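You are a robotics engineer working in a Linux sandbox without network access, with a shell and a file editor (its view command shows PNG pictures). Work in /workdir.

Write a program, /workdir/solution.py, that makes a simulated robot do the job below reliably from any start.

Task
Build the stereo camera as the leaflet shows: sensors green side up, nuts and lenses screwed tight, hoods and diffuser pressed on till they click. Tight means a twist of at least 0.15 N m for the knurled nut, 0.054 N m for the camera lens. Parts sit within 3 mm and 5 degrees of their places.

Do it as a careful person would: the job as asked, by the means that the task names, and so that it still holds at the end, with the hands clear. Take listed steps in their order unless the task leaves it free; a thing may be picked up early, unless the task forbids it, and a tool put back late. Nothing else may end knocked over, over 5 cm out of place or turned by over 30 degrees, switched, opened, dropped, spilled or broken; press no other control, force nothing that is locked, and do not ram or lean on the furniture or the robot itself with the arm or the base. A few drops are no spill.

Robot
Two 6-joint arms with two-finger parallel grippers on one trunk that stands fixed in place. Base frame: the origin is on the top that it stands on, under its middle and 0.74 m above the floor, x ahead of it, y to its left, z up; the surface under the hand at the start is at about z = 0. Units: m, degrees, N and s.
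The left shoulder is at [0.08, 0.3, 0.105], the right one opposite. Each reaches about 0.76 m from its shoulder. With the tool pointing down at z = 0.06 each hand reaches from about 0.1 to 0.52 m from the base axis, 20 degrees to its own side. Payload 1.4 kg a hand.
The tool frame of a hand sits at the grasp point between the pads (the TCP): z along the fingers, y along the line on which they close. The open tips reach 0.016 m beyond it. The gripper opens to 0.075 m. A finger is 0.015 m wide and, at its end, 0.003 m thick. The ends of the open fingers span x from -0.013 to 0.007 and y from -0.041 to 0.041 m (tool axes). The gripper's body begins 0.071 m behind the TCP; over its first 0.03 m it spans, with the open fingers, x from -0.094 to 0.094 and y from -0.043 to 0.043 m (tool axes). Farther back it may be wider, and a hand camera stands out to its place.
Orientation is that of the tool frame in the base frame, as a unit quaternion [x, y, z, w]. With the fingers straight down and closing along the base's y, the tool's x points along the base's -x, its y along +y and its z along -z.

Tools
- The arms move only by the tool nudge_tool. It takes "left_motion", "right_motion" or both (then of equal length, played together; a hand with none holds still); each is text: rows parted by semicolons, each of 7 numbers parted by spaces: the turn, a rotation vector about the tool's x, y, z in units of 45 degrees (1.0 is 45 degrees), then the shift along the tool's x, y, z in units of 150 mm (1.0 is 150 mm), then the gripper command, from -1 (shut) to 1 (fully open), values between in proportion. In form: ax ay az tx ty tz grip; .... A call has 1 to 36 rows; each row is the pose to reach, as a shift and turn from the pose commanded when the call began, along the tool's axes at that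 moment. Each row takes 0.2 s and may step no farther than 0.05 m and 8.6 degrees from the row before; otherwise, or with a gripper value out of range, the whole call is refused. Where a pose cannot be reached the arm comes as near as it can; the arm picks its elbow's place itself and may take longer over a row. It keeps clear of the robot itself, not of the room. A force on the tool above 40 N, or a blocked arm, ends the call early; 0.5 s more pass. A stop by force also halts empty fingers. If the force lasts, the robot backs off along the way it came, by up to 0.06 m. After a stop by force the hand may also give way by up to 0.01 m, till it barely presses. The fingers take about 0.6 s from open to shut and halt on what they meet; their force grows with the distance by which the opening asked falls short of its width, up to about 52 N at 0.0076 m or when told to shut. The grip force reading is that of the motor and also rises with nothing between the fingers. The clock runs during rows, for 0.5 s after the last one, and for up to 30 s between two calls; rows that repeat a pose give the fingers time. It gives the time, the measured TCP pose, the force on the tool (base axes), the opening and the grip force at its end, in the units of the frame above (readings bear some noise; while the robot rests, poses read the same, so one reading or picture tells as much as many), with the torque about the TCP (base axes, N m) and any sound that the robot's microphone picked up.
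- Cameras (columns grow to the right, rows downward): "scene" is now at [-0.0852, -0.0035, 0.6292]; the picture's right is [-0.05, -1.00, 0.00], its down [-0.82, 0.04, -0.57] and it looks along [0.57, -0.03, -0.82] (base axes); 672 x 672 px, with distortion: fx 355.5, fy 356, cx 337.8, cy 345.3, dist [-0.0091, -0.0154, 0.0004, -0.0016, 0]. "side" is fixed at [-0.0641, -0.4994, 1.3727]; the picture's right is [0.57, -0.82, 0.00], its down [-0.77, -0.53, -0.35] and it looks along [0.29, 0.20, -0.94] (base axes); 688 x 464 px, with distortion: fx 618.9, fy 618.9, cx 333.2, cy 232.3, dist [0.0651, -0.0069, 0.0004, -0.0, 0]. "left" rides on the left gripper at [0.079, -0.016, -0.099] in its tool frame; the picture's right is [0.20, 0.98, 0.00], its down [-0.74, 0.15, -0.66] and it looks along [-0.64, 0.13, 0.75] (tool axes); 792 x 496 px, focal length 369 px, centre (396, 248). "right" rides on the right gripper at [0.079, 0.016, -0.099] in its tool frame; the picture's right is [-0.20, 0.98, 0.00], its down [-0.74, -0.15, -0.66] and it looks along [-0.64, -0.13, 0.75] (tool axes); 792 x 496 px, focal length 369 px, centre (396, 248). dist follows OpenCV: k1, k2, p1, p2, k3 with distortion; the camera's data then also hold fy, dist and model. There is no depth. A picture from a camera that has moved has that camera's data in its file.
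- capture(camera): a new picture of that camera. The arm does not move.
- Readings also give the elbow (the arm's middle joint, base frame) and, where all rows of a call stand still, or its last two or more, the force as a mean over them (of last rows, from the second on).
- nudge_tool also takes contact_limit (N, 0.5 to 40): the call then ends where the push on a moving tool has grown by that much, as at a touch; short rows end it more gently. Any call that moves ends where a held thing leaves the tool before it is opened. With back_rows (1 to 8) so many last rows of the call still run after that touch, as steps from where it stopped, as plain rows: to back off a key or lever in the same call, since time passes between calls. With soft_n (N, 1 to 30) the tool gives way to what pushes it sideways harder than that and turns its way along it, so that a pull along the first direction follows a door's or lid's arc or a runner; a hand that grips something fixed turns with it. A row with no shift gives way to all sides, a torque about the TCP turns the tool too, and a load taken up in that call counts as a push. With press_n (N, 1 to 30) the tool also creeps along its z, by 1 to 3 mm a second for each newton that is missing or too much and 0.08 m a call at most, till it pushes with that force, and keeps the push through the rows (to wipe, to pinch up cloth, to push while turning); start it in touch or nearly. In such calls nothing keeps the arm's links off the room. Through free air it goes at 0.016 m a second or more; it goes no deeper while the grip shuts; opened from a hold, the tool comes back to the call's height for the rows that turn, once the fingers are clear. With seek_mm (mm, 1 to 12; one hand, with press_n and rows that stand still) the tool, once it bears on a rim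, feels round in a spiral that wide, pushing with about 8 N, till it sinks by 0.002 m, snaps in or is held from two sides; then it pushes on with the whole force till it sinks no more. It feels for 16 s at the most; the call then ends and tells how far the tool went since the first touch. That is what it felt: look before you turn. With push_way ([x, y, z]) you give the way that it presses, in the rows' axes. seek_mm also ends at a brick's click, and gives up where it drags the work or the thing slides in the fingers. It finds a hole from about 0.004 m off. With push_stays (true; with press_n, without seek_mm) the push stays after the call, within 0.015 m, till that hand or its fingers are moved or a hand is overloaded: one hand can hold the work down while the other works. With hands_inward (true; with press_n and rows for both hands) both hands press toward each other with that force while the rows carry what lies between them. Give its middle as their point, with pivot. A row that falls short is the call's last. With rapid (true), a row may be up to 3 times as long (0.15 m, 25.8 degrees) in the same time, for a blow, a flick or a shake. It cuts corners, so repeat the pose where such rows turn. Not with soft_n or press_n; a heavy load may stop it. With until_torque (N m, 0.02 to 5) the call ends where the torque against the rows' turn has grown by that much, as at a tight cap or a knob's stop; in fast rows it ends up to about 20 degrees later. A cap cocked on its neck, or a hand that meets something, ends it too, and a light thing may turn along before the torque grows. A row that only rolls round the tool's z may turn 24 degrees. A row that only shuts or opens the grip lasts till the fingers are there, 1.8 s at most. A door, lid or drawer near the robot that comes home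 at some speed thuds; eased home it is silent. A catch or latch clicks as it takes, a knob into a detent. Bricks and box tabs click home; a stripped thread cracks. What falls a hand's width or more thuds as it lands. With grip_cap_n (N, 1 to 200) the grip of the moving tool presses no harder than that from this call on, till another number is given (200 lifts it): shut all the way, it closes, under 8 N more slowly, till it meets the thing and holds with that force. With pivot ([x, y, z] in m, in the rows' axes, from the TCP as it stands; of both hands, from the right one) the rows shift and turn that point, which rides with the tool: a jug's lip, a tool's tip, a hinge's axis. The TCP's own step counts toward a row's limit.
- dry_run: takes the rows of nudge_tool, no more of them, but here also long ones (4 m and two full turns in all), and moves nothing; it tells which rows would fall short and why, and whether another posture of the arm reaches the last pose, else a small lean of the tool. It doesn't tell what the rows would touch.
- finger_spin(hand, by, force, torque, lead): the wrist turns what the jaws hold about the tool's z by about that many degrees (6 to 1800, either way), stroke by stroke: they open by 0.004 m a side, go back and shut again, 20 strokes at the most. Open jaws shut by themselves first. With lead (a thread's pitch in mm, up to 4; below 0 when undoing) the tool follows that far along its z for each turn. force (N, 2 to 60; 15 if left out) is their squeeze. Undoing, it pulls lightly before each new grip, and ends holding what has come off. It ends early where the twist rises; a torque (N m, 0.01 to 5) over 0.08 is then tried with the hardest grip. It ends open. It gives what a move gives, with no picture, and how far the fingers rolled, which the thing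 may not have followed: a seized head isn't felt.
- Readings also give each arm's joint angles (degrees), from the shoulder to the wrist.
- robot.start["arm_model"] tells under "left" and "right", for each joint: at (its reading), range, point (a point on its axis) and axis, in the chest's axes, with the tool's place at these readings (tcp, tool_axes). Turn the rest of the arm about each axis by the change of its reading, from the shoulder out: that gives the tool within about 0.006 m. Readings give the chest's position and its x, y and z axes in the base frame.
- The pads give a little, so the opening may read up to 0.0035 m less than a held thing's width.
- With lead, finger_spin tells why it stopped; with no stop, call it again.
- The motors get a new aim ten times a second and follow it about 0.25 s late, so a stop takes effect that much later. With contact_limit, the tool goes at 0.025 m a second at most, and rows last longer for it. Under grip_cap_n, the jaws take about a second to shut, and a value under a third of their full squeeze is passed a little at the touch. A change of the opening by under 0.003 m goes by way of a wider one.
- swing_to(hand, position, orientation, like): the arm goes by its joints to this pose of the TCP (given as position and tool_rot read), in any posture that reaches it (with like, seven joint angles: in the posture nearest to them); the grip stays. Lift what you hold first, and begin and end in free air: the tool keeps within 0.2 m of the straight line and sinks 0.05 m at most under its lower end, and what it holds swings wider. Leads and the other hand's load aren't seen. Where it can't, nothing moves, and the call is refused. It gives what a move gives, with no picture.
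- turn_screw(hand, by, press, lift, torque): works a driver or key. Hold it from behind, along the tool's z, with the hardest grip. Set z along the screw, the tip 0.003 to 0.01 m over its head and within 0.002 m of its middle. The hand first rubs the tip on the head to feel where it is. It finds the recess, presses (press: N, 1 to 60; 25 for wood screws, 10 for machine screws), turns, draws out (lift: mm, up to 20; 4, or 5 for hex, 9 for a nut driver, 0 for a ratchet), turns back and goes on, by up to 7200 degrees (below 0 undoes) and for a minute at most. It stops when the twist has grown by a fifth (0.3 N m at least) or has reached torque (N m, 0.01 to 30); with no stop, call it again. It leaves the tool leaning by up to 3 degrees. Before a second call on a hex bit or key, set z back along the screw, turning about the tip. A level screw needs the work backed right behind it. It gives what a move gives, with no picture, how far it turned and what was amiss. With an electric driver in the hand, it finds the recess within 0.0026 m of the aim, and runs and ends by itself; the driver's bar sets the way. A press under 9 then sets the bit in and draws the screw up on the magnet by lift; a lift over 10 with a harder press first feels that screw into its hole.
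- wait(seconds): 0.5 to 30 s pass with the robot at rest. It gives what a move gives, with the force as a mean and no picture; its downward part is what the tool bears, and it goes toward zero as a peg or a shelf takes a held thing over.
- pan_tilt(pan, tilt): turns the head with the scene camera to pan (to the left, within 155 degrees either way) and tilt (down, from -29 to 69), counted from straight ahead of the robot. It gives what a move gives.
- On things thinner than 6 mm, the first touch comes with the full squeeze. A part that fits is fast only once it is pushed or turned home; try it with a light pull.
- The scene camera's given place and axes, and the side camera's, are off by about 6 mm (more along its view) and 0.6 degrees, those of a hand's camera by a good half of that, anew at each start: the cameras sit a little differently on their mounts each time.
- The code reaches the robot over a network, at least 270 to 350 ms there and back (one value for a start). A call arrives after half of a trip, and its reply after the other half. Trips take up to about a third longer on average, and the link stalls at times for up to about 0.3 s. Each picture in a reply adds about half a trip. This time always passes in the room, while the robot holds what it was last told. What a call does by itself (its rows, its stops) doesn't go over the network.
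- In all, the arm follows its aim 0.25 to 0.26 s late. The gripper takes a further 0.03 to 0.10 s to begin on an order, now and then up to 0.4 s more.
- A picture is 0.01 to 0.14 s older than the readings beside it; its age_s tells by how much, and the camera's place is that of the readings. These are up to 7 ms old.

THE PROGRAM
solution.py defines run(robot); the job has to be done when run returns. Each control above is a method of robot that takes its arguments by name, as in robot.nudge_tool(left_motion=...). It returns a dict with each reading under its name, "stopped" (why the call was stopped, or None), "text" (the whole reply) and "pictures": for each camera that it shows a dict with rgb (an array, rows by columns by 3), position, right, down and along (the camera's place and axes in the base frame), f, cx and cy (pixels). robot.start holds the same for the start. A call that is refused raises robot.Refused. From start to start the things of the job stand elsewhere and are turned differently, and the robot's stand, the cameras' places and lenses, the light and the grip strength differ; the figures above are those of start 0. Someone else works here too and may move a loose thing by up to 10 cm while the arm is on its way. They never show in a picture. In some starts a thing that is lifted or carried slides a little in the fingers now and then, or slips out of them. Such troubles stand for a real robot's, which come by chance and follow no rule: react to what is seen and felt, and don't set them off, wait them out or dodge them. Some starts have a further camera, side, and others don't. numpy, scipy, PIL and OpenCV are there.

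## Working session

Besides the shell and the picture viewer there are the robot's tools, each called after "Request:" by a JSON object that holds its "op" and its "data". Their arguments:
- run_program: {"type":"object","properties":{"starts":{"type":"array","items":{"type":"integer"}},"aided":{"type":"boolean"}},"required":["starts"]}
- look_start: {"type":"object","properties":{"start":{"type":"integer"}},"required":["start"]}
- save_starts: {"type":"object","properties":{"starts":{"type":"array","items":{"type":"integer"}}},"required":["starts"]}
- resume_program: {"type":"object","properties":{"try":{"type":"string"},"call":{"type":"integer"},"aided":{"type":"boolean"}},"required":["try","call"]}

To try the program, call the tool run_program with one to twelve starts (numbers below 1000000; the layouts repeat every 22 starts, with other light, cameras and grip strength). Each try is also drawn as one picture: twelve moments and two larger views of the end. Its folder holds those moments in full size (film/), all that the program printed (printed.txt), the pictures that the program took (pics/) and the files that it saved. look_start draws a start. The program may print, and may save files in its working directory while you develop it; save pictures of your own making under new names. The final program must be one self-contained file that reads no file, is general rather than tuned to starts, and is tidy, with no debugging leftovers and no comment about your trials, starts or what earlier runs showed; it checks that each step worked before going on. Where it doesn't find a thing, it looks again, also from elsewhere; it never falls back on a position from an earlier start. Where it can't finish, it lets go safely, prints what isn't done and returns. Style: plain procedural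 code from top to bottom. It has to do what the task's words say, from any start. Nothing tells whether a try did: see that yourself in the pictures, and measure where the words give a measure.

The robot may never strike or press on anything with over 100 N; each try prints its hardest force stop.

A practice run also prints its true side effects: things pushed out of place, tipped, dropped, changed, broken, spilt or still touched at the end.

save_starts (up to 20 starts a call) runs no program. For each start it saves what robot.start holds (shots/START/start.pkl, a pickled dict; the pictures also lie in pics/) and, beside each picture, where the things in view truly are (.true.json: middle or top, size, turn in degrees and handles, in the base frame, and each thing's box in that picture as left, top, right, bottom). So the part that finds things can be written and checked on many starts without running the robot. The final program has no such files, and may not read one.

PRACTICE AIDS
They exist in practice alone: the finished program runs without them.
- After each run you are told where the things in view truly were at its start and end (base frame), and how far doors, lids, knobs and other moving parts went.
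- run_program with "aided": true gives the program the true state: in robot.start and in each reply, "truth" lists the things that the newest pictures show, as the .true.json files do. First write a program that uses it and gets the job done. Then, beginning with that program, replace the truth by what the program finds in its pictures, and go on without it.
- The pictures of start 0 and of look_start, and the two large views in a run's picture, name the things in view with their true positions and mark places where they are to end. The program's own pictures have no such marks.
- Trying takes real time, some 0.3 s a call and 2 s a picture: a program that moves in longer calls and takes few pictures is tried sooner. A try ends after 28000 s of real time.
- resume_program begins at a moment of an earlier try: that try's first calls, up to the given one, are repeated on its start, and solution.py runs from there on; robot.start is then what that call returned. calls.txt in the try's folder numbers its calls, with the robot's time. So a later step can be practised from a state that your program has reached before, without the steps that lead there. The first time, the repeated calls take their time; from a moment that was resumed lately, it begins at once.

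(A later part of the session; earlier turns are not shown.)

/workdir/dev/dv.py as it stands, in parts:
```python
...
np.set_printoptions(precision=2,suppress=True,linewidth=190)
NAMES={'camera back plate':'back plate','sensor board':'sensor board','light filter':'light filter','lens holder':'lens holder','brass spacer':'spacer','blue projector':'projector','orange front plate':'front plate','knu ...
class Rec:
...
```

```bash
cd /workdir/runs/017_start13; cut -c1-240 out.txt | sed 's/camera back plate//; s/knurled//; s/\(\.[0-9]\)[0-9]\{6,\}/\1/g' | grep -v -E "^right|^chest|shut|refit"; ls *.pkl m*.png
```

```text
  resync [-0.12 -0.17 -0.31  0.16 -0.01  0.08] 526.3
== lens 1 left -2.6 90.0 329.9 n 337
 close lens 0.8 [ 0.39  1.31 -0.19  0.17  0.08  0.  ]
  at grasp n349 t542 tip off [-0.09  0.7  -0.19] [-0.12 -0.05 -0.07] cmd-read [ 0.74 -0.94  2.82] F [ 0.7 -1.  -0.5] open 49.6
 gripped 0.8 [ 0.57  0.42 -0.52 -0.46 -0.58  0.  ]
  hover n355 held 0.81 [-0.02  0.01 -0.76 -0.79 -0.22 -0.  ] [0.11 0.2  0.25] plate 0.80 [-0.89  0.16  0.51 -0.13  0.13  0.3 ]  rel [ 61.92  -0.83  47.12  -0.76  -0.06 -29.96]
  hov n356 t552 tip off [-0.73 -0.46 -2.11] [0.13 0.6  0.14] cmd-read [0.58 0.52 2.99] F [ 1.7 -1.6 -0.2] open 25.8
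  hover n357 held 0.83 [-0.15  0.16 -0.3  -0.18  0.31  0.  ] [0.1  0.18 0.24] plate 0.80 [-0.84 -0.    0.58 -0.17  0.11  0.3 ]  rel [ 60.78  -0.41  44.35  -0.63   0.24 -29.9 ]
  hov n358 t554 tip off [-0.5  -0.77 -2.91] [0.51 0.55 0.14] cmd-read [0.35 0.9  2.76] F [ 1.  -0.7  0.1] open 25.8
   kick [-0.5  -0.76 -2.76]
   kick [-0.27  0.24  0.24]
  entered n360 t558 [0.38 0.9  2.76 0.13 0.01 0.13] F [ 0.3 -0.2 -0.2] M [0.01, 0.0, -0.01] open 25.8 q6 -0.5
   truth [('', [0.378, 0.136, 0.027], -94.0, 0), ('lens holder', [0.374, 0.076, 0.032], -94.0, 0), ('camera lens', [0.374, 0.077, 0.059], -124.0, 2)]
  pushed n362 t560 [-0.11  0.35  0.86  0.13  0.01  0.13] F [ 0.9 -0.7  2.6] M [0.06, -0.03, -0.01] open 25.8 q6 -0.5
     seen 0.79 plate [ 0.12 -0.13 -0.18 -0.02  0.05 -0.02] 0.93 part [-0.18  0.27  2.17]
   truth [('', [0.378, 0.136, 0.027], -94.0, 0), ('lens holder', [0.374, 0.077, 0.032], -94.0, 2), ('camera lens', [0.373, 0.077, 0.057], -124.0, 2)]
  stroke n366 t565 [  1.77  -0.14   1.74   0.43   2.03 -91.79] F [ 2.  -1.8  1.2] M [-0.01, 0.03, 0.01] open 25.8 q6 -86.0
     seen 0.90 plate [ 0.8   0.49 -0.51 -0.28 -0.13 -0.3 ] 0.84 part [ 0.17 -0.41  3.07]
   truth [('', [0.378, 0.136, 0.027], -94.0, 0), ('camera lens', [0.373, 0.077, 0.057], 145.0, 1)]
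  stroke n373 t578 [  1.55  -0.89   0.23   0.     2.24 -90.98] F [ 0.3 -1.4 -0.1] M [0.0, 0.0, 0.01] open 26.1 q6 -85.4
     seen 0.92 plate [ 0.12  0.26  0.44 -0.24  0.18 -0.38] 0.72 part [ 0.45 -0.53  2.09]
   truth [('', [0.378, 0.136, 0.027], -94.0, 0), ('camera lens', [0.373, 0.078, 0.057], -44.0, 2)]
  stroke n380 t590 [  1.78  -0.93  -0.29   0.17   1.78 -91.23] F [ 1.5 -1.9  0. ] M [0.02, 0.02, 0.02] open 26.1 q6 -86.2
     seen 0.93 plate [ 0.19 -0.09  0.05 -0.02  0.11 -0.08] 0.79 part [ 0.38 -0.43  2.39]
   truth [('', [0.378, 0.136, 0.027], -94.0, 0), ('camera lens', [0.373, 0.077, 0.057], 127.0, 2)]
  stroke n387 t603 [  1.18  -1.1   -0.75  -0.14   1.91 -91.4 ] F [ 0.   0.1 -0.6] M [0.02, -0.01, 0.07] open 26.1 q6 -86.3
     seen 0.94 plate [-0.25  0.03  0.27  0.01  0.01  0.03] 0.71 part [ 0.44 -0.51  2.56]
   truth [('', [0.378, 0.136, 0.027], -94.0, 0), ('camera lens', [0.373, 0.077, 0.056], -62.0, 2)]
  stroke n394 t616 [  0.69  -0.95  -0.24  -0.26   1.86 -91.17] F [0.2 0.3 0.3] M [-0.03, 0.0, 0.0] open 26.1 q6 -86.1
     seen 0.93 plate [-0.09 -0.21  0.05  0.02 -0.02  0.  ] 0.70 part [ 0.5  -0.45  2.09]
   truth [('', [0.378, 0.136, 0.027], -94.0, 0), ('camera lens', [0.373, 0.077, 0.056], 109.0, 2)]
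  stroke n401 t628 [  0.74  -1.06  -1.    -0.32   1.97 -91.33] F [ 1.5  0.2 -0.4] M [0.05, 0.01, 0.05] open 26.1 q6 -86.2
     seen 0.93 plate [ 0.35  0.06 -0.27 -0.06  0.02 -0.01] 0.81 part [ 0.18 -0.8   1.33]
   truth [('', [0.378, 0.136, 0.027], -94.0, 0), ('camera lens', [0.373, 0.077, 0.055], -79.0, 2)]
  stroke n408 t641 [  0.59  -1.22  -1.28  -0.01   1.98 -91.42] F [ 2.4 -1.6 -0.1] M [0.01, -0.01, 0.03] open 26.1 q6 -86.4
     seen 0.93 plate [-0.26  0.03  0.1  -0.06 -0.   -0.03] 0.71 part [ 0.2  -0.74  0.93]
   truth [('', [0.378, 0.136, 0.027], -94.0, 0), ('camera lens', [0.373, 0.077, 0.055], 91.0, 2)]
  stroke n415 t652 [  0.53  -0.07  -1.76  -0.06   2.28 -91.27] F [-1.2  1.  -0.2] M [0.01, -0.01, 0.02] open 26.1 q6 -86.2
     seen 0.95 plate [-0.03  0.15  0.16 -0.02  0.06 -0.02] 0.67 part [ 0.06 -0.34  1.13]
   truth [('', [0.378, 0.136, 0.027], -94.0, 0), ('camera lens', [0.374, 0.077, 0.055], -97.0, 1)]
   !! 422 nudge_tool stopped in row 3 (left hand): the torque grew by the amount asked; the commanded pose is now the measured one {}
  stroke n422 t661 [ 0.46 -0.76 -1.61 -0.13 -1.85 71.49] F [2.4 0.3 1.2] M [0.04, 0.0, -0.01] open 26.1 q6 64.2
     seen 0.87 plate [ 0.9  -0.61 -0.44  0.89 -0.12  0.68] 0.76 part [-0.   -0.24 -0.02]
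   truth [('', [0.378, 0.136, 0.027], -94.0, 0), ('camera lens', [0.373, 0.076, 0.054], -122.0, 1)]
  tight n425 t664 [-0.57 -1.67 -0.52 -0.87 -1.81 66.84] F [-0.1  0.3  0. ] M [0.04, -0.01, 0.04] open 26.1 q6 60.4
        [-94.0, -125.0]
  tight n426 t665 [-0.96 -1.03 -0.65 -1.07 -1.51 63.54] F [ 0.9  0.3 -0.4] M [0.03, 0.0, 0.24] open 26.1 q6 57.2
        [-94.0, -127.0]
  tight n427 t666 [-0.91 -0.76 -0.65 -1.11 -1.73 58.47] F [-0.8  0.8  0.5] M [-0.02, -0.01, 0.32] open 26.1 q6 52.4
        [-94.0, -127.0]
  tight n428 t668 [-0.55 -0.91 -0.63 -1.19 -1.85 54.04] F [-1.3  0.8 -0.4] M [-0.01, -0.03, 0.39] open 26.1 q6 48.2
        [-94.0, -127.0]
  tight n429 t669 [-0.75 -0.52 -0.59 -1.51 -1.54 49.18] F [-1.2  0.9 -0.4] M [0.01, 0.0, 0.35] open 26.1 q6 43.7
        [-94.0, -127.0]
  tight n430 t671 [-0.99  0.15 -0.54 -0.88 -1.54 43.42] F [-0.5  0.7  0.1] M [0.0, 0.02, 0.25] open 26.1 q6 38.4
        [-94.0, -127.0]
  tight n431 t672 [-0.3  -0.44 -0.57 -1.2  -1.25 38.72] F [-0.9  1.2  0.6] M [-0.02, 0.0, 0.33] open 26.1 q6 34.2
        [-94.0, -127.0]
  tight n432 t674 [-0.45 -0.26 -0.62 -0.79 -1.36 34.36] F [-0.6 -0.8 -0.6] M [0.0, -0.02, 0.42] open 26.1 q6 30.2
        [-94.0, -128.0]
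log.pkl
m355.png
m357.png
w364.pkl
w424.pkl
w432.pkl
```

```bash
cd /workdir; ls; ls src dev runs; wc -l src/* dev/*.py; cat src/a_base.py src/b_parts.py
```

```text
dev
pics
runs
shots
solution.py
src
start0
view
dev:
__pycache__
ba0.pkl
ba0.py
ba1.pkl
build.py
core.py
dv.py
e1.pkl
e1.py
e2.py
e3.py
e4.py
e5.py
fit0.py
kin.py
lib0.py
montage.py
sh.py
sheet.py
sv.py
tm.py
truth.py
x1.py
x2.py
x3.py
x4.py
x5.py
x6.py
x7.py
x8.py
x9.py

runs:
003_start13
004_start13
004_start18
005_start13
006_start18
007_start13
008_start13
009_start18
010_start13
011_start13
012_start13
013_start13
014_start13
015_start13
016_start13
017_start13

src:
a_base.py
b_parts.py
c_edges.py
d_motion.py
e_views.py
   158 src/a_base.py
    54 src/b_parts.py
   205 src/c_edges.py
    90 src/d_motion.py
   122 src/e_views.py
    50 dev/ba0.py
     4 dev/build.py
   629 dev/core.py
    55 dev/dv.py
    17 dev/e1.py
    15 dev/e2.py
    27 dev/e3.py
    39 dev/e4.py
    15 dev/e5.py
   138 dev/fit0.py
    30 dev/kin.py
    79 dev/lib0.py
    10 dev/montage.py
     6 dev/sh.py
    10 dev/sheet.py
    21 dev/sv.py
    17 dev/tm.py
    17 dev/truth.py
    77 dev/x1.py
     7 dev/x2.py
    20 dev/x3.py
    21 dev/x4.py
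    37 dev/x5.py
    32 dev/x6.py
    25 dev/x7.py
    13 dev/x8.py
    21 dev/x9.py
  2061 total
"""Builds the stereo camera from its loose parts with two arms.

Lengths are in mm and angles in radians, except where the robot is spoken to.
Poses are 4 x 4 matrices. A part's frame has its origin in the middle of its
underside, z up and x along its long side.
"""
from types import SimpleNamespace as Record

import cv2
import numpy as np
from scipy.spatial.transform import Rotation

DEG = np.pi / 180


# ---------------------------------------------------------------- poses

def pose(x=0.0, y=0.0, z=0.0, yaw=0.0):
    c, s = np.cos(yaw), np.sin(yaw)
    return np.array([[c, -s, 0, x], [s, c, 0, y], [0, 0, 1, z], [0, 0, 0, 1.0]])


def frame(rotation, position):
    T = np.eye(4)
    T[:3, :3], T[:3, 3] = rotation, position
    return T


def inverse(T):
    return frame(T[:3, :3].T, -T[:3, :3].T @ T[:3, 3])


def turn(vector):
    return cv2.Rodrigues(np.array(vector, float))[0]


def twist(v):
    """The pose for a shift v[:3] and a rotation vector v[3:]."""
    return frame(turn(v[3:]), v[:3])


def untwist(T):
    return np.r_[T[:3, 3], Rotation.from_matrix(T[:3, :3]).as_rotvec()]


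def apply(T, points):
    return np.asarray(points, float) @ T[:3, :3].T + T[:3, 3]


def yaw_of(T):
    return np.arctan2(T[1, 0], T[0, 0])


def wrap(angle, period=2 * np.pi):
    return (angle + period / 2) % period - period / 2


def length(v):
    return np.linalg.norm(v, axis=-1)


def apart(A, B):
    """Distance and angle between two poses."""
    cosine = (np.sum(A[:3, :3] * B[:3, :3]) - 1) / 2
    return length(A[:3, 3] - B[:3, 3]), np.arccos(np.clip(cosine, -1, 1))


def raised(T, height):
    return pose(z=height) @ T


# ---------------------------------------------------------------- the arms

SIDE = {"left": 1, "right": -1}
DOWN = np.diag([-1.0, 1, -1, 1])
UPPER_ARM, FOREARM, WRIST_DROP = 264.0, np.array([245.0, 0, 60]), 74.0
WRIST_TO_TCP = np.array([44.0, 0, 166.3])
JOINT_RANGE = DEG * np.array([[-145, -85, -85, -176, -86, -116], [145, 115, 83, -3, 86, 116]])
TIP = 15.5  # the fingertips, beyond the TCP
ARM_ERROR = np.r_[np.full(6, 2 * DEG), np.full(4, 0.4 * DEG), 5, 5, 4, np.full(3, 0.6 * DEG)]


def arm_base(hand):
    return np.array([60.0, 300.0 * SIDE[hand], 105.0])


def chain(hand, q):
    """The tool's pose, and a point on and the direction of each joint's axis."""
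    yawed = turn((0, 0, q[0]))
    upper, fore, wrist = (yawed @ turn((0, a, 0)) for a in np.cumsum(q[1:4]))
    rolled = wrist @ turn((q[4], 0, 0))
    tool = rolled @ turn((0, 0, q[5])) @ DOWN[:3, :3]
    points = np.cumsum([arm_base(hand), 20 * yawed[:, 0], UPPER_ARM * upper[:, 2],
                        fore @ FOREARM, -WRIST_DROP * wrist[:, 2], (0, 0, 0)], axis=0)
    axes = np.array([(0, 0, 1), *[yawed[:, 1]] * 3, wrist[:, 0], rolled[:, 2]])
    return frame(tool, points[5] + tool @ WRIST_TO_TCP), points, axes


def joints_for(hand, T):
    """Joint angles that put the tool at T; NaN where the arm is too short."""
    d = T[:3, 3] - T[:3, :3] @ WRIST_TO_TCP - arm_base(hand)
    yaw = np.arctan2(d[1], d[0])
    M = turn((0, 0, -yaw)) @ T[:3, :3] @ DOWN[:3, :3]
    pitch = np.arctan2(M[0, 2], M[2, 2])
    x = np.hypot(d[0], d[1]) - 20 + WRIST_DROP * np.sin(pitch)
    z = d[2] + WRIST_DROP * np.cos(pitch)
    span = np.hypot(x, z)
    cosine = (UPPER_ARM ** 2 + span ** 2 - FOREARM @ FOREARM) / (2 * UPPER_ARM * span)
    if abs(cosine) > 0.995:
        return np.full(6, np.nan)
    upper = np.arctan2(x, z) - np.arccos(cosine)
    fore = np.arctan2(FOREARM[2], FOREARM[0]) - np.arctan2(z - UPPER_ARM * np.cos(upper),
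                                                           x - UPPER_ARM * np.sin(upper))
    return np.array([yaw, upper, fore - upper, pitch - fore,
                     -np.arcsin(np.clip(M[1, 2], -1, 1)), np.arctan2(M[1, 0], M[1, 1])])


def slack(q):
    """How far the nearest joint is from the end of its range."""
    return np.nan_to_num(np.min([q - JOINT_RANGE[0], JOINT_RANGE[1] - q]), nan=-9)


def gravity_load(hand, q):
    """Torque of the arm's weight (N m) on the four joints that bear it."""
    T, points, axes = chain(hand, q)
    middles = np.array([*(points[1:4] + points[2:5]) / 2, points[4],
                        points[4] + T[:3, :3] @ (10, 0, 70)])
    weights = np.outer([1.3, 1.0, 0.45, 0.35, 0.7], (0, 0, -0.00981))
    return np.array([axes[j] @ np.cross(middles[j - 1:] - points[j], weights[j - 1:]).sum(0)
                     for j in range(1, 5)])


def true_chain(arm, q, load):
    """chain() with the arm's errors: joint offsets, sag under load and its base's place."""
    T, points, axes = chain(arm.hand, q + arm.error[:6] + np.r_[0, arm.error[6:10] * load, 0])
    home = pose(*arm_base(arm.hand))
    base = home @ twist(arm.error[10:]) @ inverse(home)
    return base @ T, apply(base, points), axes @ base[:3, :3].T


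def true_pose(arm, reading):
    q = joints_for(arm.hand, reading)
    return true_chain(arm, q, gravity_load(arm.hand, q))[0]


def reading_for(arm, T):
    """What the tool reads when it truly is at T."""
    reading = T
    for _ in range(3):
        if np.isnan(joints_for(arm.hand, reading)[0]):
            break
        reading = reading @ inverse(true_pose(arm, reading)) @ T
    return reading


def tool_down(x, y, z, yaw, pitch=0.0):
    """Fingers down, leaning forward by pitch; at yaw 0 the hand's camera looks along +x."""
    return pose(x, y, z, yaw) @ twist((0, 0, 0, 0, -pitch, 0)) @ DOWN


# ---------------------------------------------------------------- the parts

def box(x, y, z0, z1, half_x, half_y, top, side=None):
    return Record(kind="box", x=x, y=y, z0=z0, z1=z1, a=half_x, b=half_y, top=top, side=side or top)


def rod(x, y, z0, z1, radius, top, side=None):
    return Record(kind="rod", x=x, y=y, z0=z0, z1=z1, a=radius, b=radius, top=top, side=side or top)


def disc(x, z, radius, colour):
    return rod(x, 0, z, z, radius, colour)


def square(z, half, colour):
    return box(0, 0, z, z, half, half, colour)


def kind_of(name, shape, rest=0.0, period=None):
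    return Record(name=name, shape=shape, rest=rest, period=period,
                  height=max(e.z1 for e in shape))


KINDS = {k.name: k for k in [
    kind_of("back plate", [box(0, 0, 1.3, 7.3, 125.6, 27.5, "steel"), box(0, 0, 7.3, 12, 20, 20, "steel"),
                           square(12, 17.3, "steel"),
                           *[rod(x, 0, 7.3, 23.5, 1.5, "steel") for x in (-75, -45, 45, 75)],
                           *[rod(x, 0, 7.3, 53.5, 2.5, "steel") for x in (-108, 108)]], period=np.pi),
    kind_of("sensor board", [box(0, 0, 0, 8, 20, 18, "green", "brown"), square(8, 5, "dark"),
                             disc(-15, 8, 1.9, "dark"), disc(15, 8, 1.9, "dark")], period=np.pi),
    kind_of("light filter", [box(0, 0, 0, 4, 20, 12, "white"), disc(0, 4, 8, "teal"),
                             disc(-15, 4, 1.9, "white"), disc(15, 4, 1.9, "white")], rest=14, period=np.pi),
    kind_of("lens holder", [box(0, 0, 0, 3.7, 20, 7, "dark"), disc(-15, 3.7, 1.85, "dark"),
                            disc(15, 3.7, 1.85, "dark"), rod(0, 0, 0, 24, 10.5, "dark"),
                            disc(0, 24, 6.27, "dark")], period=np.pi),
    kind_of("projector", [box(0, 0, 0, 25.6, 17, 17, "blue"), rod(0, 0, 25.6, 46, 8.9, "dark")],
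            period=np.pi / 2),
    kind_of("spacer", [rod(0, 0, 0, 29, 8, "brass"), disc(0, 29, 2.7, "dark")]),
    kind_of("front plate", [box(0, 0, 0, 5, 126, 27.8, "orange"), disc(0, 5, 9.9, "dark"),
                            *[e for s in (-1, 1) for e in (disc(108 * s, 5, 3.2, "dark"),
                                                           rod(60 * s, 0, 5, 9, 17.9, "orange"),
                                                           disc(60 * s, 9, 15.4, "orange"))]],
            rest=14, period=np.pi),
    kind_of("nut", [rod(0, 0, 5, 15, 12, "steel"), disc(0, 15, 2.5, "dark")]),
    kind_of("lens", [rod(0, 0, 6, 33, 14, "dark"), disc(0, 33, 10, "glass")]),
    kind_of("hood", [rod(0, 0, 0, 36, 21.4, "dark"), disc(0, 36, 18, "dark")]),
    kind_of("diffuser", [rod(0, 0, 0, 12.2, 12.1, "white")]),
]}


def shifted(shape, x, z):
    return [Record(**{**vars(e), "x": e.x + x, "z0": e.z0 + z, "z1": e.z1 + z}) for e in shape]
```

```bash
cd /workdir; cat src/c_edges.py src/d_motion.py src/e_views.py
```

```text
# ---------------------------------------------------------------- fitting shapes to pictures

# The outline of the finger on the +y side, in tool axes, counted from its pad.
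FINGER = np.array([(6.41, 23.47, -50.25), (6.52, 7.54, -12.58), (6.35, 2.7, 15.07),
                   (5.04, 0.3, 15.51), (-6.63, -0.33, 12.81), (-49.33, 2.16, -35.04)])


def project(view, points):
    """Pixels and depths of points."""
    X = apply(view.inverse, points)
    depth = np.maximum(X[..., 2], 1.0)
    return X[..., :2] / depth[..., None] * view.f + view.centre, depth


def place_camera(view, T):
    view.pose, view.inverse = T, inverse(T)


def on_level(view, pixels, z):
    """Where the rays through pixels meet the height z."""
    rays = (np.asarray(pixels, float) - view.centre) / view.f
    rays = np.concatenate([rays, np.ones_like(rays[..., :1])], -1) @ view.pose[:3, :3].T
    eye = view.pose[:3, 3]
    return eye + rays * ((z - eye[2]) / np.minimum(rays[..., 2:], -1e-3))


def segment(a, b, step):
    a, b = np.array(a, float), np.array(b, float)
    count = max(3, int(length(b - a) / step))
    along = (np.arange(count)[:, None] + 0.5) / count
    return np.hstack([a + along * (b - a), np.tile((b - a) / length(b - a), (count, 1))])


def outline(shape, eye, step):
    """Points on a shape's edges and contours as seen from eye, each with its tangent."""
    out = []
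    for e in shape:
        levels = {e.z0, e.z1}
        if e.kind == "box":
            corners = [(e.x + i * e.a, e.y + j * e.b) for i, j in ((-1, -1), (1, -1), (1, 1), (-1, 1))]
            out += [segment((*corners[i - 1], z), (*corners[i], z), step) for i in range(4) for z in levels]
            uprights = corners
        else:
            angles = np.linspace(0, 2 * np.pi, max(10, int(2 * np.pi * e.a / step)), endpoint=False)
            c, s, o = np.cos(angles), np.sin(angles), 0 * angles
            if e.a > 2.6 or e.z0 == e.z1:
                out += [np.c_[e.x + e.a * c, e.y + e.a * s, o + z, -s, c, o] for z in levels]
            toward = np.arctan2(eye[1] - e.y, eye[0] - e.x)
            aside = np.arccos(min(1, e.a / np.hypot(eye[0] - e.x, eye[1] - e.y)))
            uprights = [(e.x + e.a * np.cos(a), e.y + e.a * np.sin(a)) for a in (toward - aside, toward + aside)]
        if e.z1 - e.z0 > 7:
            out += [segment((*p, e.z0), (*p, e.z1), step) for p in uprights]
    return np.vstack(out)


def hidden(shape, eye, points, grow=-0.15):
    """Which points lie behind the solids of a shape."""
    out = np.zeros(len(points), bool)
    d = eye - points + 1e-9
    for e in shape:
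        if e.z0 == e.z1:
            continue
        offset = points[:, :2] - (e.x, e.y)
        spans = [((e.z0 - grow - points[:, 2]) / d[:, 2], (e.z1 + grow - points[:, 2]) / d[:, 2])]
        if e.kind == "box":
            spans += [((-h - grow - offset[:, i]) / d[:, i], (h + grow - offset[:, i]) / d[:, i])
                      for i, h in enumerate((e.a, e.b))]
        else:
            A, B = (d[:, :2] ** 2).sum(1), (offset * d[:, :2]).sum(1)
            root = np.sqrt(np.maximum(B * B - A * ((offset ** 2).sum(1) - (e.a + grow) ** 2), 0))
            spans.append(((-B - root) / A, (-B + root) / A))
        spans = np.sort(spans, axis=1)
        out |= np.minimum(spans[:, 1].min(0), 1) > np.maximum(spans[:, 0].max(0), 0)
    return out


def in_picture(view, pixels):
    """Which pixels lie in the picture and are not covered by the robot."""
    rows, columns = view.covered.shape
    u, v = np.round(pixels).astype(int).T
    inside = (u > 3) & (u < columns - 4) & (v > 3) & (v < rows - 4)
    return inside & ~view.covered[np.clip(v, 0, rows - 1), np.clip(u, 0, columns - 1)]


def with_normals(view, T, edges):
    pixels = project(view, apply(T, edges[:, :3]))[0]
    tangents = project(view, apply(T, edges[:, :3] + 0.1 * edges[:, 3:]))[0] - pixels
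    return edges[:, :3], pixels, tangents[:, ::-1] * (-1, 1) / (length(tangents)[:, None] + 1e-9)


def visible_edges(view, shape, T, others=(), spacing=4.0):
    """The visible edge points of a shape at T: in its own frame, as pixels, and their normals."""
    eye = view.pose[:3, 3]
    own_eye = apply(inverse(T), eye)
    edges = outline(shape, own_eye, spacing * max(project(view, T[:3, 3])[1], 120) / view.f)
    pixels, depth = project(view, apply(T, edges[:, :3]))
    edges = edges[in_picture(view, pixels) & (depth > 30)]
    edges = edges[~hidden(shape, own_eye, edges[:, :3])]
    for other, U in others:
        edges = edges[~hidden(other, apply(inverse(U), eye), apply(inverse(U) @ T, edges[:, :3]))]
    return with_normals(view, T, edges)


def nearest_edges(view, pixels, normals, reach):
    """For each pixel: how far along its normal the picture has an edge, and how clear it is."""
    steps = np.arange(-reach - 1.5, reach + 1.6, 0.5)
    profile = 0
    for aside in (-1.2, 0, 1.2):
        at = ((pixels + aside * normals[:, ::-1] * (-1, 1))[:, None]
              + steps[:, None] * normals[:, None]).astype(np.float32)
        profile = profile + cv2.remap(view.smooth, at, None, cv2.INTER_LINEAR,
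                                      borderMode=cv2.BORDER_REPLICATE) / 3
    slope, steps = length(profile[:, 2:] - profile[:, :-2]), steps[2:-2]
    before, here, after = slope[:, :-2], slope[:, 1:-1], slope[:, 2:]
    merit = ((here >= before) & (here > after)) * np.minimum(here, 20) * np.exp(-(steps / reach) ** 2)
    best = np.arange(len(pixels)), merit.argmax(1)
    a, b, c = before[best], here[best], after[best]
    found = merit[best] > 0
    return (found * (steps[best[1]] + 0.25 * (a - c) / np.minimum(a - 2 * b + c, -1e-6)),
            found * np.clip((b - 2) / 6, 0, 1))


def pixel_slopes(view, T, points):
    """How the pixels of points change with a twist of their frame T (N x 2 x 6)."""
    X = apply(view.inverse @ T, points)
    J = np.zeros((len(X), 2, 3))
    J[:, 0, 0] = J[:, 1, 1] = view.f / X[:, 2]
    J[:, :, 2] = -view.f * X[:, :2] / X[:, 2:] ** 2
    J = J @ (view.inverse @ T)[:3, :3]
    return np.concatenate([J, np.cross(points[:, None], J)], axis=2)


def best_shift(view, pixels, normals, reach):
    """The shift within reach that lays most of the edge points on edges of the picture."""
    corner = np.floor(pixels.min(0)).astype(int) - reach - 2
    size = np.ceil(pixels.max(0)).astype(int) + reach + 3 - corner
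    patch = cv2.warpAffine(view.smooth, np.float32([[1, 0, -corner[0]], [0, 1, -corner[1]]]),
                           tuple(size), borderMode=cv2.BORDER_REPLICATE)
    gx, gy = cv2.Sobel(patch, -1, 1, 0) / 8, cv2.Sobel(patch, -1, 0, 1) / 8
    xx, xy, yy = (gx * gx).sum(2), (gx * gy).sum(2), (gy * gy).sum(2)
    bins = np.round(np.arctan2(normals[:, 1], normals[:, 0]) / np.pi * 8).astype(int) % 8
    score = np.zeros((2 * reach + 1, 2 * reach + 1), np.float32)
    for k in set(bins):
        c, s = np.cos(k * np.pi / 8), np.sin(k * np.pi / 8)
        across = c * c * xx + 2 * c * s * xy + s * s * yy
        strength = np.clip(np.sqrt(np.maximum(2 * across - xx - yy, 0)) / 7, 0, 1).astype(np.float32)
        strength = cv2.GaussianBlur(strength, (0, 0), 1.2)
        for u, v in np.round(pixels[bins == k]).astype(int) - corner - reach:
            score += strength[v:v + 2 * reach + 1, u:u + 2 * reach + 1]
    v, u = np.unravel_index(score.argmax(), score.shape)
    return np.array([u - reach, v - reach]), score.max() / len(pixels)


def fit_edges(view, edges_at, T, sigma, search=0, reaches=(4, 3, 2, 2, 1.5)):
    """Moves T, by about sigma in its own axes, till the edges_at(T) lie on the picture's.

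    Returns the pose, the share of the edges that was found, and the pose's covariance.
    """
    prior, start = np.diag(1 / np.square(sigma)), T
    support, covariance = 0.0, np.diag(np.square(sigma))
    for reach in ([None] if search else []) + list(reaches):
        points, pixels, normals = edges_at(T)
        if len(points) < 12:
            return start, 0.0, covariance
        if reach is None:
            offsets, clear = normals @ best_shift(view, pixels, normals, search)[0], np.ones(len(points))
        else:
            offsets, clear = nearest_edges(view, pixels, normals, reach)
        J = np.einsum("ni,nij->nj", normals, pixel_slopes(view, T, points))
        step, drift = np.zeros(6), untwist(inverse(start) @ T)
        for _ in range(4):
            weights = clear / (1 + ((offsets - J @ step) / (0.35 * (reach or 99))) ** 2)
            weights = weights * 6 * min(1, 40 / len(points))
            covariance = np.linalg.inv(J.T @ (J * weights[:, None]) + prior)
            step = covariance @ (J.T @ (weights * offsets) - prior @ drift)
        T = T @ twist(step)
        support = np.mean((np.abs(offsets - J @ step) < 1.0) & (clear > 0.25))
    return T, support, covariance


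def fit_shape(view, shape, T, sigma, others=(), **options):
    return fit_edges(view, lambda U: visible_edges(view, shape, U, others), T, sigma, **options)


def finger_points(opening, side):
    return (FINGER + (0, opening / 2, 0)) * (1, side, 1)


def finger_edges(view, opening, T):
    lines = [finger_points(opening, side) for side in (-1, 1)]
    edges = np.vstack([segment(a, b, 1.2) for line in lines for a, b in zip(line, line[1:])])
    return with_normals(view, T, edges[edges[:, 2] > -25])


def gripper_mask(view, tool, opening):
    """The pixels that a hand's own gripper covers in its camera."""
    mask = np.zeros(view.smooth.shape[:2], np.uint8)
    body = [(x, y, z) for x in (-45, 0) for y in (-50, 50) for z in (-85, -68)]
    for points in (*(np.vstack([finger_points(opening, side), [(x, side * (opening / 2 + 27), -64) for x in (-50, 7)]])
                     for side in (-1, 1)), body):
        corners = project(view, apply(tool, points))[0]
        cv2.fillConvexPoly(mask, cv2.convexHull(np.round(corners).astype(np.int32)), 1)
    return cv2.dilate(mask, np.ones((7, 7), np.uint8)) > 0


# ---------------------------------------------------------------- moving

def note(world, reply):
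    """Keeps the readings of a reply."""
    for hand, arm in world.arms.items():
        arm.reading = frame(Rotation.from_quat(reply[hand + "_tool_rot"]).as_matrix(),
                            1000 * np.array(reply[hand + "_position"]))
        arm.opening = 1000 * reply[hand + "_opening"]
        arm.force = np.array(reply[hand + "_ft_force"])
    return reply


def tool_pose(arm):
    return true_pose(arm, arm.reading)


def play(world, arm, commands, opening=None, **options):
    """Plays commanded poses as rows; the reply's "cut" tells whether they ended early."""
    if opening is not None:
        arm.grip = np.clip(opening / 37.5 - 1, -1, 1)
    for first in range(0, len(commands), 36):
        steps = [untwist(inverse(arm.command) @ T) for T in commands[first:first + 36]]
        rows = "; ".join(" ".join(f"{v:.6f}" for v in (*s[3:] / (45 * DEG), *s[:3] / 150, arm.grip))
                         for s in steps)
        reply = note(world, world.robot.nudge_tool(**{arm.hand + "_motion": rows}, **options))
        reply["cut"] = bool(reply["stopped"]) or any("out of reach" in key for key in reply)
        arm.command = arm.reading if reply["cut"] else commands[first:first + 36][-1]
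        if reply["cut"]:
            break
    return reply


def straight(A, B, step=25.0, angle=6 * DEG):
    """Poses on the straight way from A to B, without A."""
    distance, turned = apart(A, B)
    count = max(1, int(np.ceil(max(distance / step, turned / angle))))
    rotation = untwist(inverse(A) @ B)[3:]
    return [frame(A[:3, :3] @ turn(rotation * t), A[:3, 3] + t * (B[:3, 3] - A[:3, 3]))
            for t in np.arange(1, count + 1) / count]


def by_joints(hand, qa, qb):
    """Poses on the way from one set of joint angles to another, without the first."""
    fine = [chain(hand, qa + t * (qb - qa))[0] for t in np.linspace(0, 1, 13)]
    distance, turned = np.max([apart(A, B) for A, B in zip(fine, fine[1:])], axis=0) * 12
    count = max(1, int(np.ceil(max(distance / 40, turned / (7.5 * DEG)))))
    return [chain(hand, qa + t * (qb - qa))[0] for t in np.arange(1, count + 1) / count]


def glide(world, arm, goal, step=25.0, opening=None, **options):
    """A straight move to a true pose."""
    return play(world, arm, straight(arm.command, reading_for(arm, goal), step), opening, **options)


def shift(world, arm, goal, step=25.0, gain=1.0, opening=None, **options):
    """Changes the command by what the tool lacks to a true pose."""
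    lack = untwist(inverse(arm.reading) @ reading_for(arm, goal))
    return play(world, arm, straight(arm.command, arm.command @ twist(gain * lack), step), opening, **options)


def settle(world, arm, goal, point=(0, 0, TIP), within=0.5, tries=6):
    """Corrects the command till a point of the tool stands where it does at the goal."""
    for attempt in range(tries + 1):
        now = tool_pose(arm)
        off = apply(goal, point) - apply(now, point)
        if length(off * (1, 1, 0.5)) < within and apart(now, goal)[1] < 0.7 * DEG:
            return True
        if attempt < tries:
            shift(world, arm, goal, gain=0.8)
    return False


def set_opening(world, arm, opening, **options):
    return play(world, arm, [arm.command], opening, **options)


def leaned(hand, T, angle):
    """T leaned forward about the TCP, away from the arm's base."""
    out = (T[:3, 3] - T[:3, :3] @ WRIST_TO_TCP - arm_base(hand))[:2]
    return frame(turn(angle * np.r_[out[1], -out[0], 0] / length(out)) @ T[:3, :3], T[:3, 3])


def within_reach(arm, T, most=45 * DEG):
    """T, leaned forward as little as lets the arm get there; None if that does not help."""
    for angle in np.arange(0, most, 3 * DEG):
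        if slack(joints_for(arm.hand, reading_for(arm, leaned(arm.hand, T, angle)))) > 0:
            return leaned(arm.hand, T, angle)
    return None


# ---------------------------------------------------------------- pictures and calibration

def given_pose(picture):
    axes = np.c_[picture["right"], picture["down"], picture["along"]]
    return frame(Rotation.from_matrix(axes).as_matrix(), 1000 * np.array(picture["position"]))


def camera_motion(shot):
    """Where a shot's camera stood, and how that moves with each of its errors (shift, turn)."""
    owner = shot.owner
    if owner.hand is None:
        T = shot.given @ twist(owner.error)
        axes, centre = T[:3, :3].T, T[:3, 3]
        return T, np.block([[axes, 0 * axes], [np.cross(centre, axes), axes]])
    tool, points, axes = true_chain(owner, shot.q, shot.load)
    joints, unit = np.c_[np.cross(points, axes), axes], np.eye(3)
    return tool @ owner.mount, np.block([[joints], [joints[1:5] * shot.load[:, None]], [unit, 0 * unit],
                                         [np.cross(arm_base(owner.hand), unit), unit]])


def refresh(view):
    """Brings a view up to date with the calibration."""
    place_camera(view, camera_motion(view.shot)[0])
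    if view.shot.owner.hand:
        view.tool = view.pose @ inverse(view.shot.owner.mount)
        view.covered = gripper_mask(view, view.tool, view.opening)
    return view


def look(world, owner):
    """Takes a picture with an arm's camera or with the head's."""
    name = owner.hand or "scene"
    picture = world.robot.capture(camera=name)["pictures"][name]
    rgb, f, centre = picture["rgb"], picture["f"], np.array([picture["cx"], picture["cy"]]) - 0.5
    if "dist" in picture:
        lens = [np.array([[f, 0, centre[0]], [0, fy, centre[1]], [0, 0, 1]]) for fy in (picture["fy"], f)]
        rgb = cv2.undistort(rgb, lens[0], np.array(picture["dist"]), None, lens[1])
    shot = Record(owner=owner, given=given_pose(picture), f=f, centre=centre)
    view = Record(shot=shot, rgb=rgb, f=f, centre=centre, covered=np.zeros(rgb.shape[:2], bool),
                  smooth=cv2.GaussianBlur(np.sqrt(rgb.astype(np.float32) + 8) * 16, (0, 0), 0.7))
    if owner.hand:
        shot.q = joints_for(owner.hand, shot.given @ inverse(owner.given_mount))
        shot.load = gravity_load(owner.hand, shot.q)
        view.opening = owner.opening
    return refresh(view)


def add_sighting(world, view, thing, T):
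    """Records that a thing on the table shows as if it stood at T."""
    points = np.array([[0, 0, 0.7 * thing.kind.height]])
    if "plate" in thing.kind.name:
        points = visible_edges(view, thing.kind.shape, T)[0]
        points = points[np.argsort(points[:, 0])[np.linspace(0, len(points) - 1, 6).astype(int)]]
    for point, pixel in zip(points, project(view, apply(T, points))[0]):
        world.sightings.append(Record(shot=view.shot, spot=thing.spot, point=point, pixel=pixel))


def calibrate(world, rounds=3):
    """Finds the errors of arms and head, and the things' places, that best explain all sightings."""
    seen = world.sightings
    owners = [*world.arms.values(), world.head]
    spots = list({id(s.spot): s.spot for s in seen}.values())
    shots = {id(s.shot): s.shot for s in seen}
    sizes = [len(o.error) for o in owners] + [3] * len(spots)
    columns = {id(item): np.arange(end - size, end)
               for item, size, end in zip(owners + spots, sizes, np.cumsum(sizes))}
    prior = np.concatenate([o.sigma for o in owners] + [(200, 200, 0.5)] * len(spots)) ** -2.0
    f = np.array([s.shot.f for s in seen])
    measured = np.array([s.pixel - s.shot.centre for s in seen]) / f[:, None]
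    for number in range(rounds):
        cameras = {key: camera_motion(shot) for key, shot in shots.items()}
        C = np.array([cameras[id(s.shot)][0] for s in seen])
        X = np.array([apply(s.spot.pose, s.point) for s in seen])
        moves = np.zeros((len(seen), 3, len(prior)))
        for s, x, move in zip(seen, X, moves):
            motion, arm = cameras[id(s.shot)][1], x - s.spot.pose[:3, 3]
            skew = np.array([[0, -x[2], x[1]], [x[2], 0, -x[0]], [-x[1], x[0], 0]])
            move[:, columns[id(s.shot.owner)]] = skew @ motion[:, 3:].T - motion[:, :3].T
            move[:2, columns[id(s.spot)]] = (1, 0, -arm[1]), (0, 1, arm[0])
        local = np.einsum("nji,nj->ni", C[:, :3, :3], X - C[:, :3, 3])
        moves = np.einsum("nji,njk->nik", C[:, :3, :3], moves)
        expected = local[:, :2] / local[:, 2:]
        noise = np.hypot(0.0025, 0.4 / local[:, 2:])
        misfit = (measured - expected) / noise
        J = (moves[:, :2] - expected[:, :, None] * moves[:, 2:]) / (local[:, 2:] * noise)[:, :, None]
        weights = np.repeat(1 / (1 + (length(misfit) / (2 * 2 ** (rounds - 1 - number))) ** 2), 2)
        J, errors = J.reshape(-1, len(prior)), np.concatenate([o.error for o in owners] + [np.zeros(3 * len(spots))])
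        step = np.linalg.solve(J.T @ (J * weights[:, None]) + np.diag(prior),
                               J.T @ (weights * misfit.ravel()) - prior * errors)
        for owner in owners:
            owner.error = owner.error + step[columns[id(owner)]]
        for spot in spots:
            dx, dy, dyaw = step[columns[id(spot)]]
            spot.pose = pose(dx, dy) @ spot.pose @ pose(yaw=dyaw)
    return length(misfit)


def calibrate_mount(arm, view):
    """Finds the camera's place on the hand from the fingers' outline; False if that is not clear."""
    sigma = (3, 3, 3, 0.3 * DEG, 0.3 * DEG, 0.3 * DEG)
    fits = [fit_edges(view, lambda T: finger_edges(view, view.opening, T),
                      twist([*depth * view.pose[:3, 2], 0, 0, 0]) @ view.tool, sigma, search=25)
            for depth in (-6, 0, 6)]
    tool, support, _ = max(fits, key=lambda fit: fit[1])
    if support > 0.7:
        arm.mount = inverse(tool) @ view.pose
    return support


def new_world(robot):
    start = robot.start
    world = Record(robot=robot, things=[], sightings=[], arms={},
                   head=Record(hand=None, error=np.zeros(6), sigma=np.r_[5, 5, 8, np.full(3, 0.6 * DEG)]))
    for hand in SIDE:
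        world.arms[hand] = Record(hand=hand, error=np.zeros(16), sigma=ARM_ERROR, grip=1.0, held=None)
    note(world, start)
    for hand, arm in world.arms.items():
        arm.command = arm.reading
        arm.mount = arm.given_mount = inverse(arm.reading) @ given_pose(start["pictures"][hand])
    return world
```

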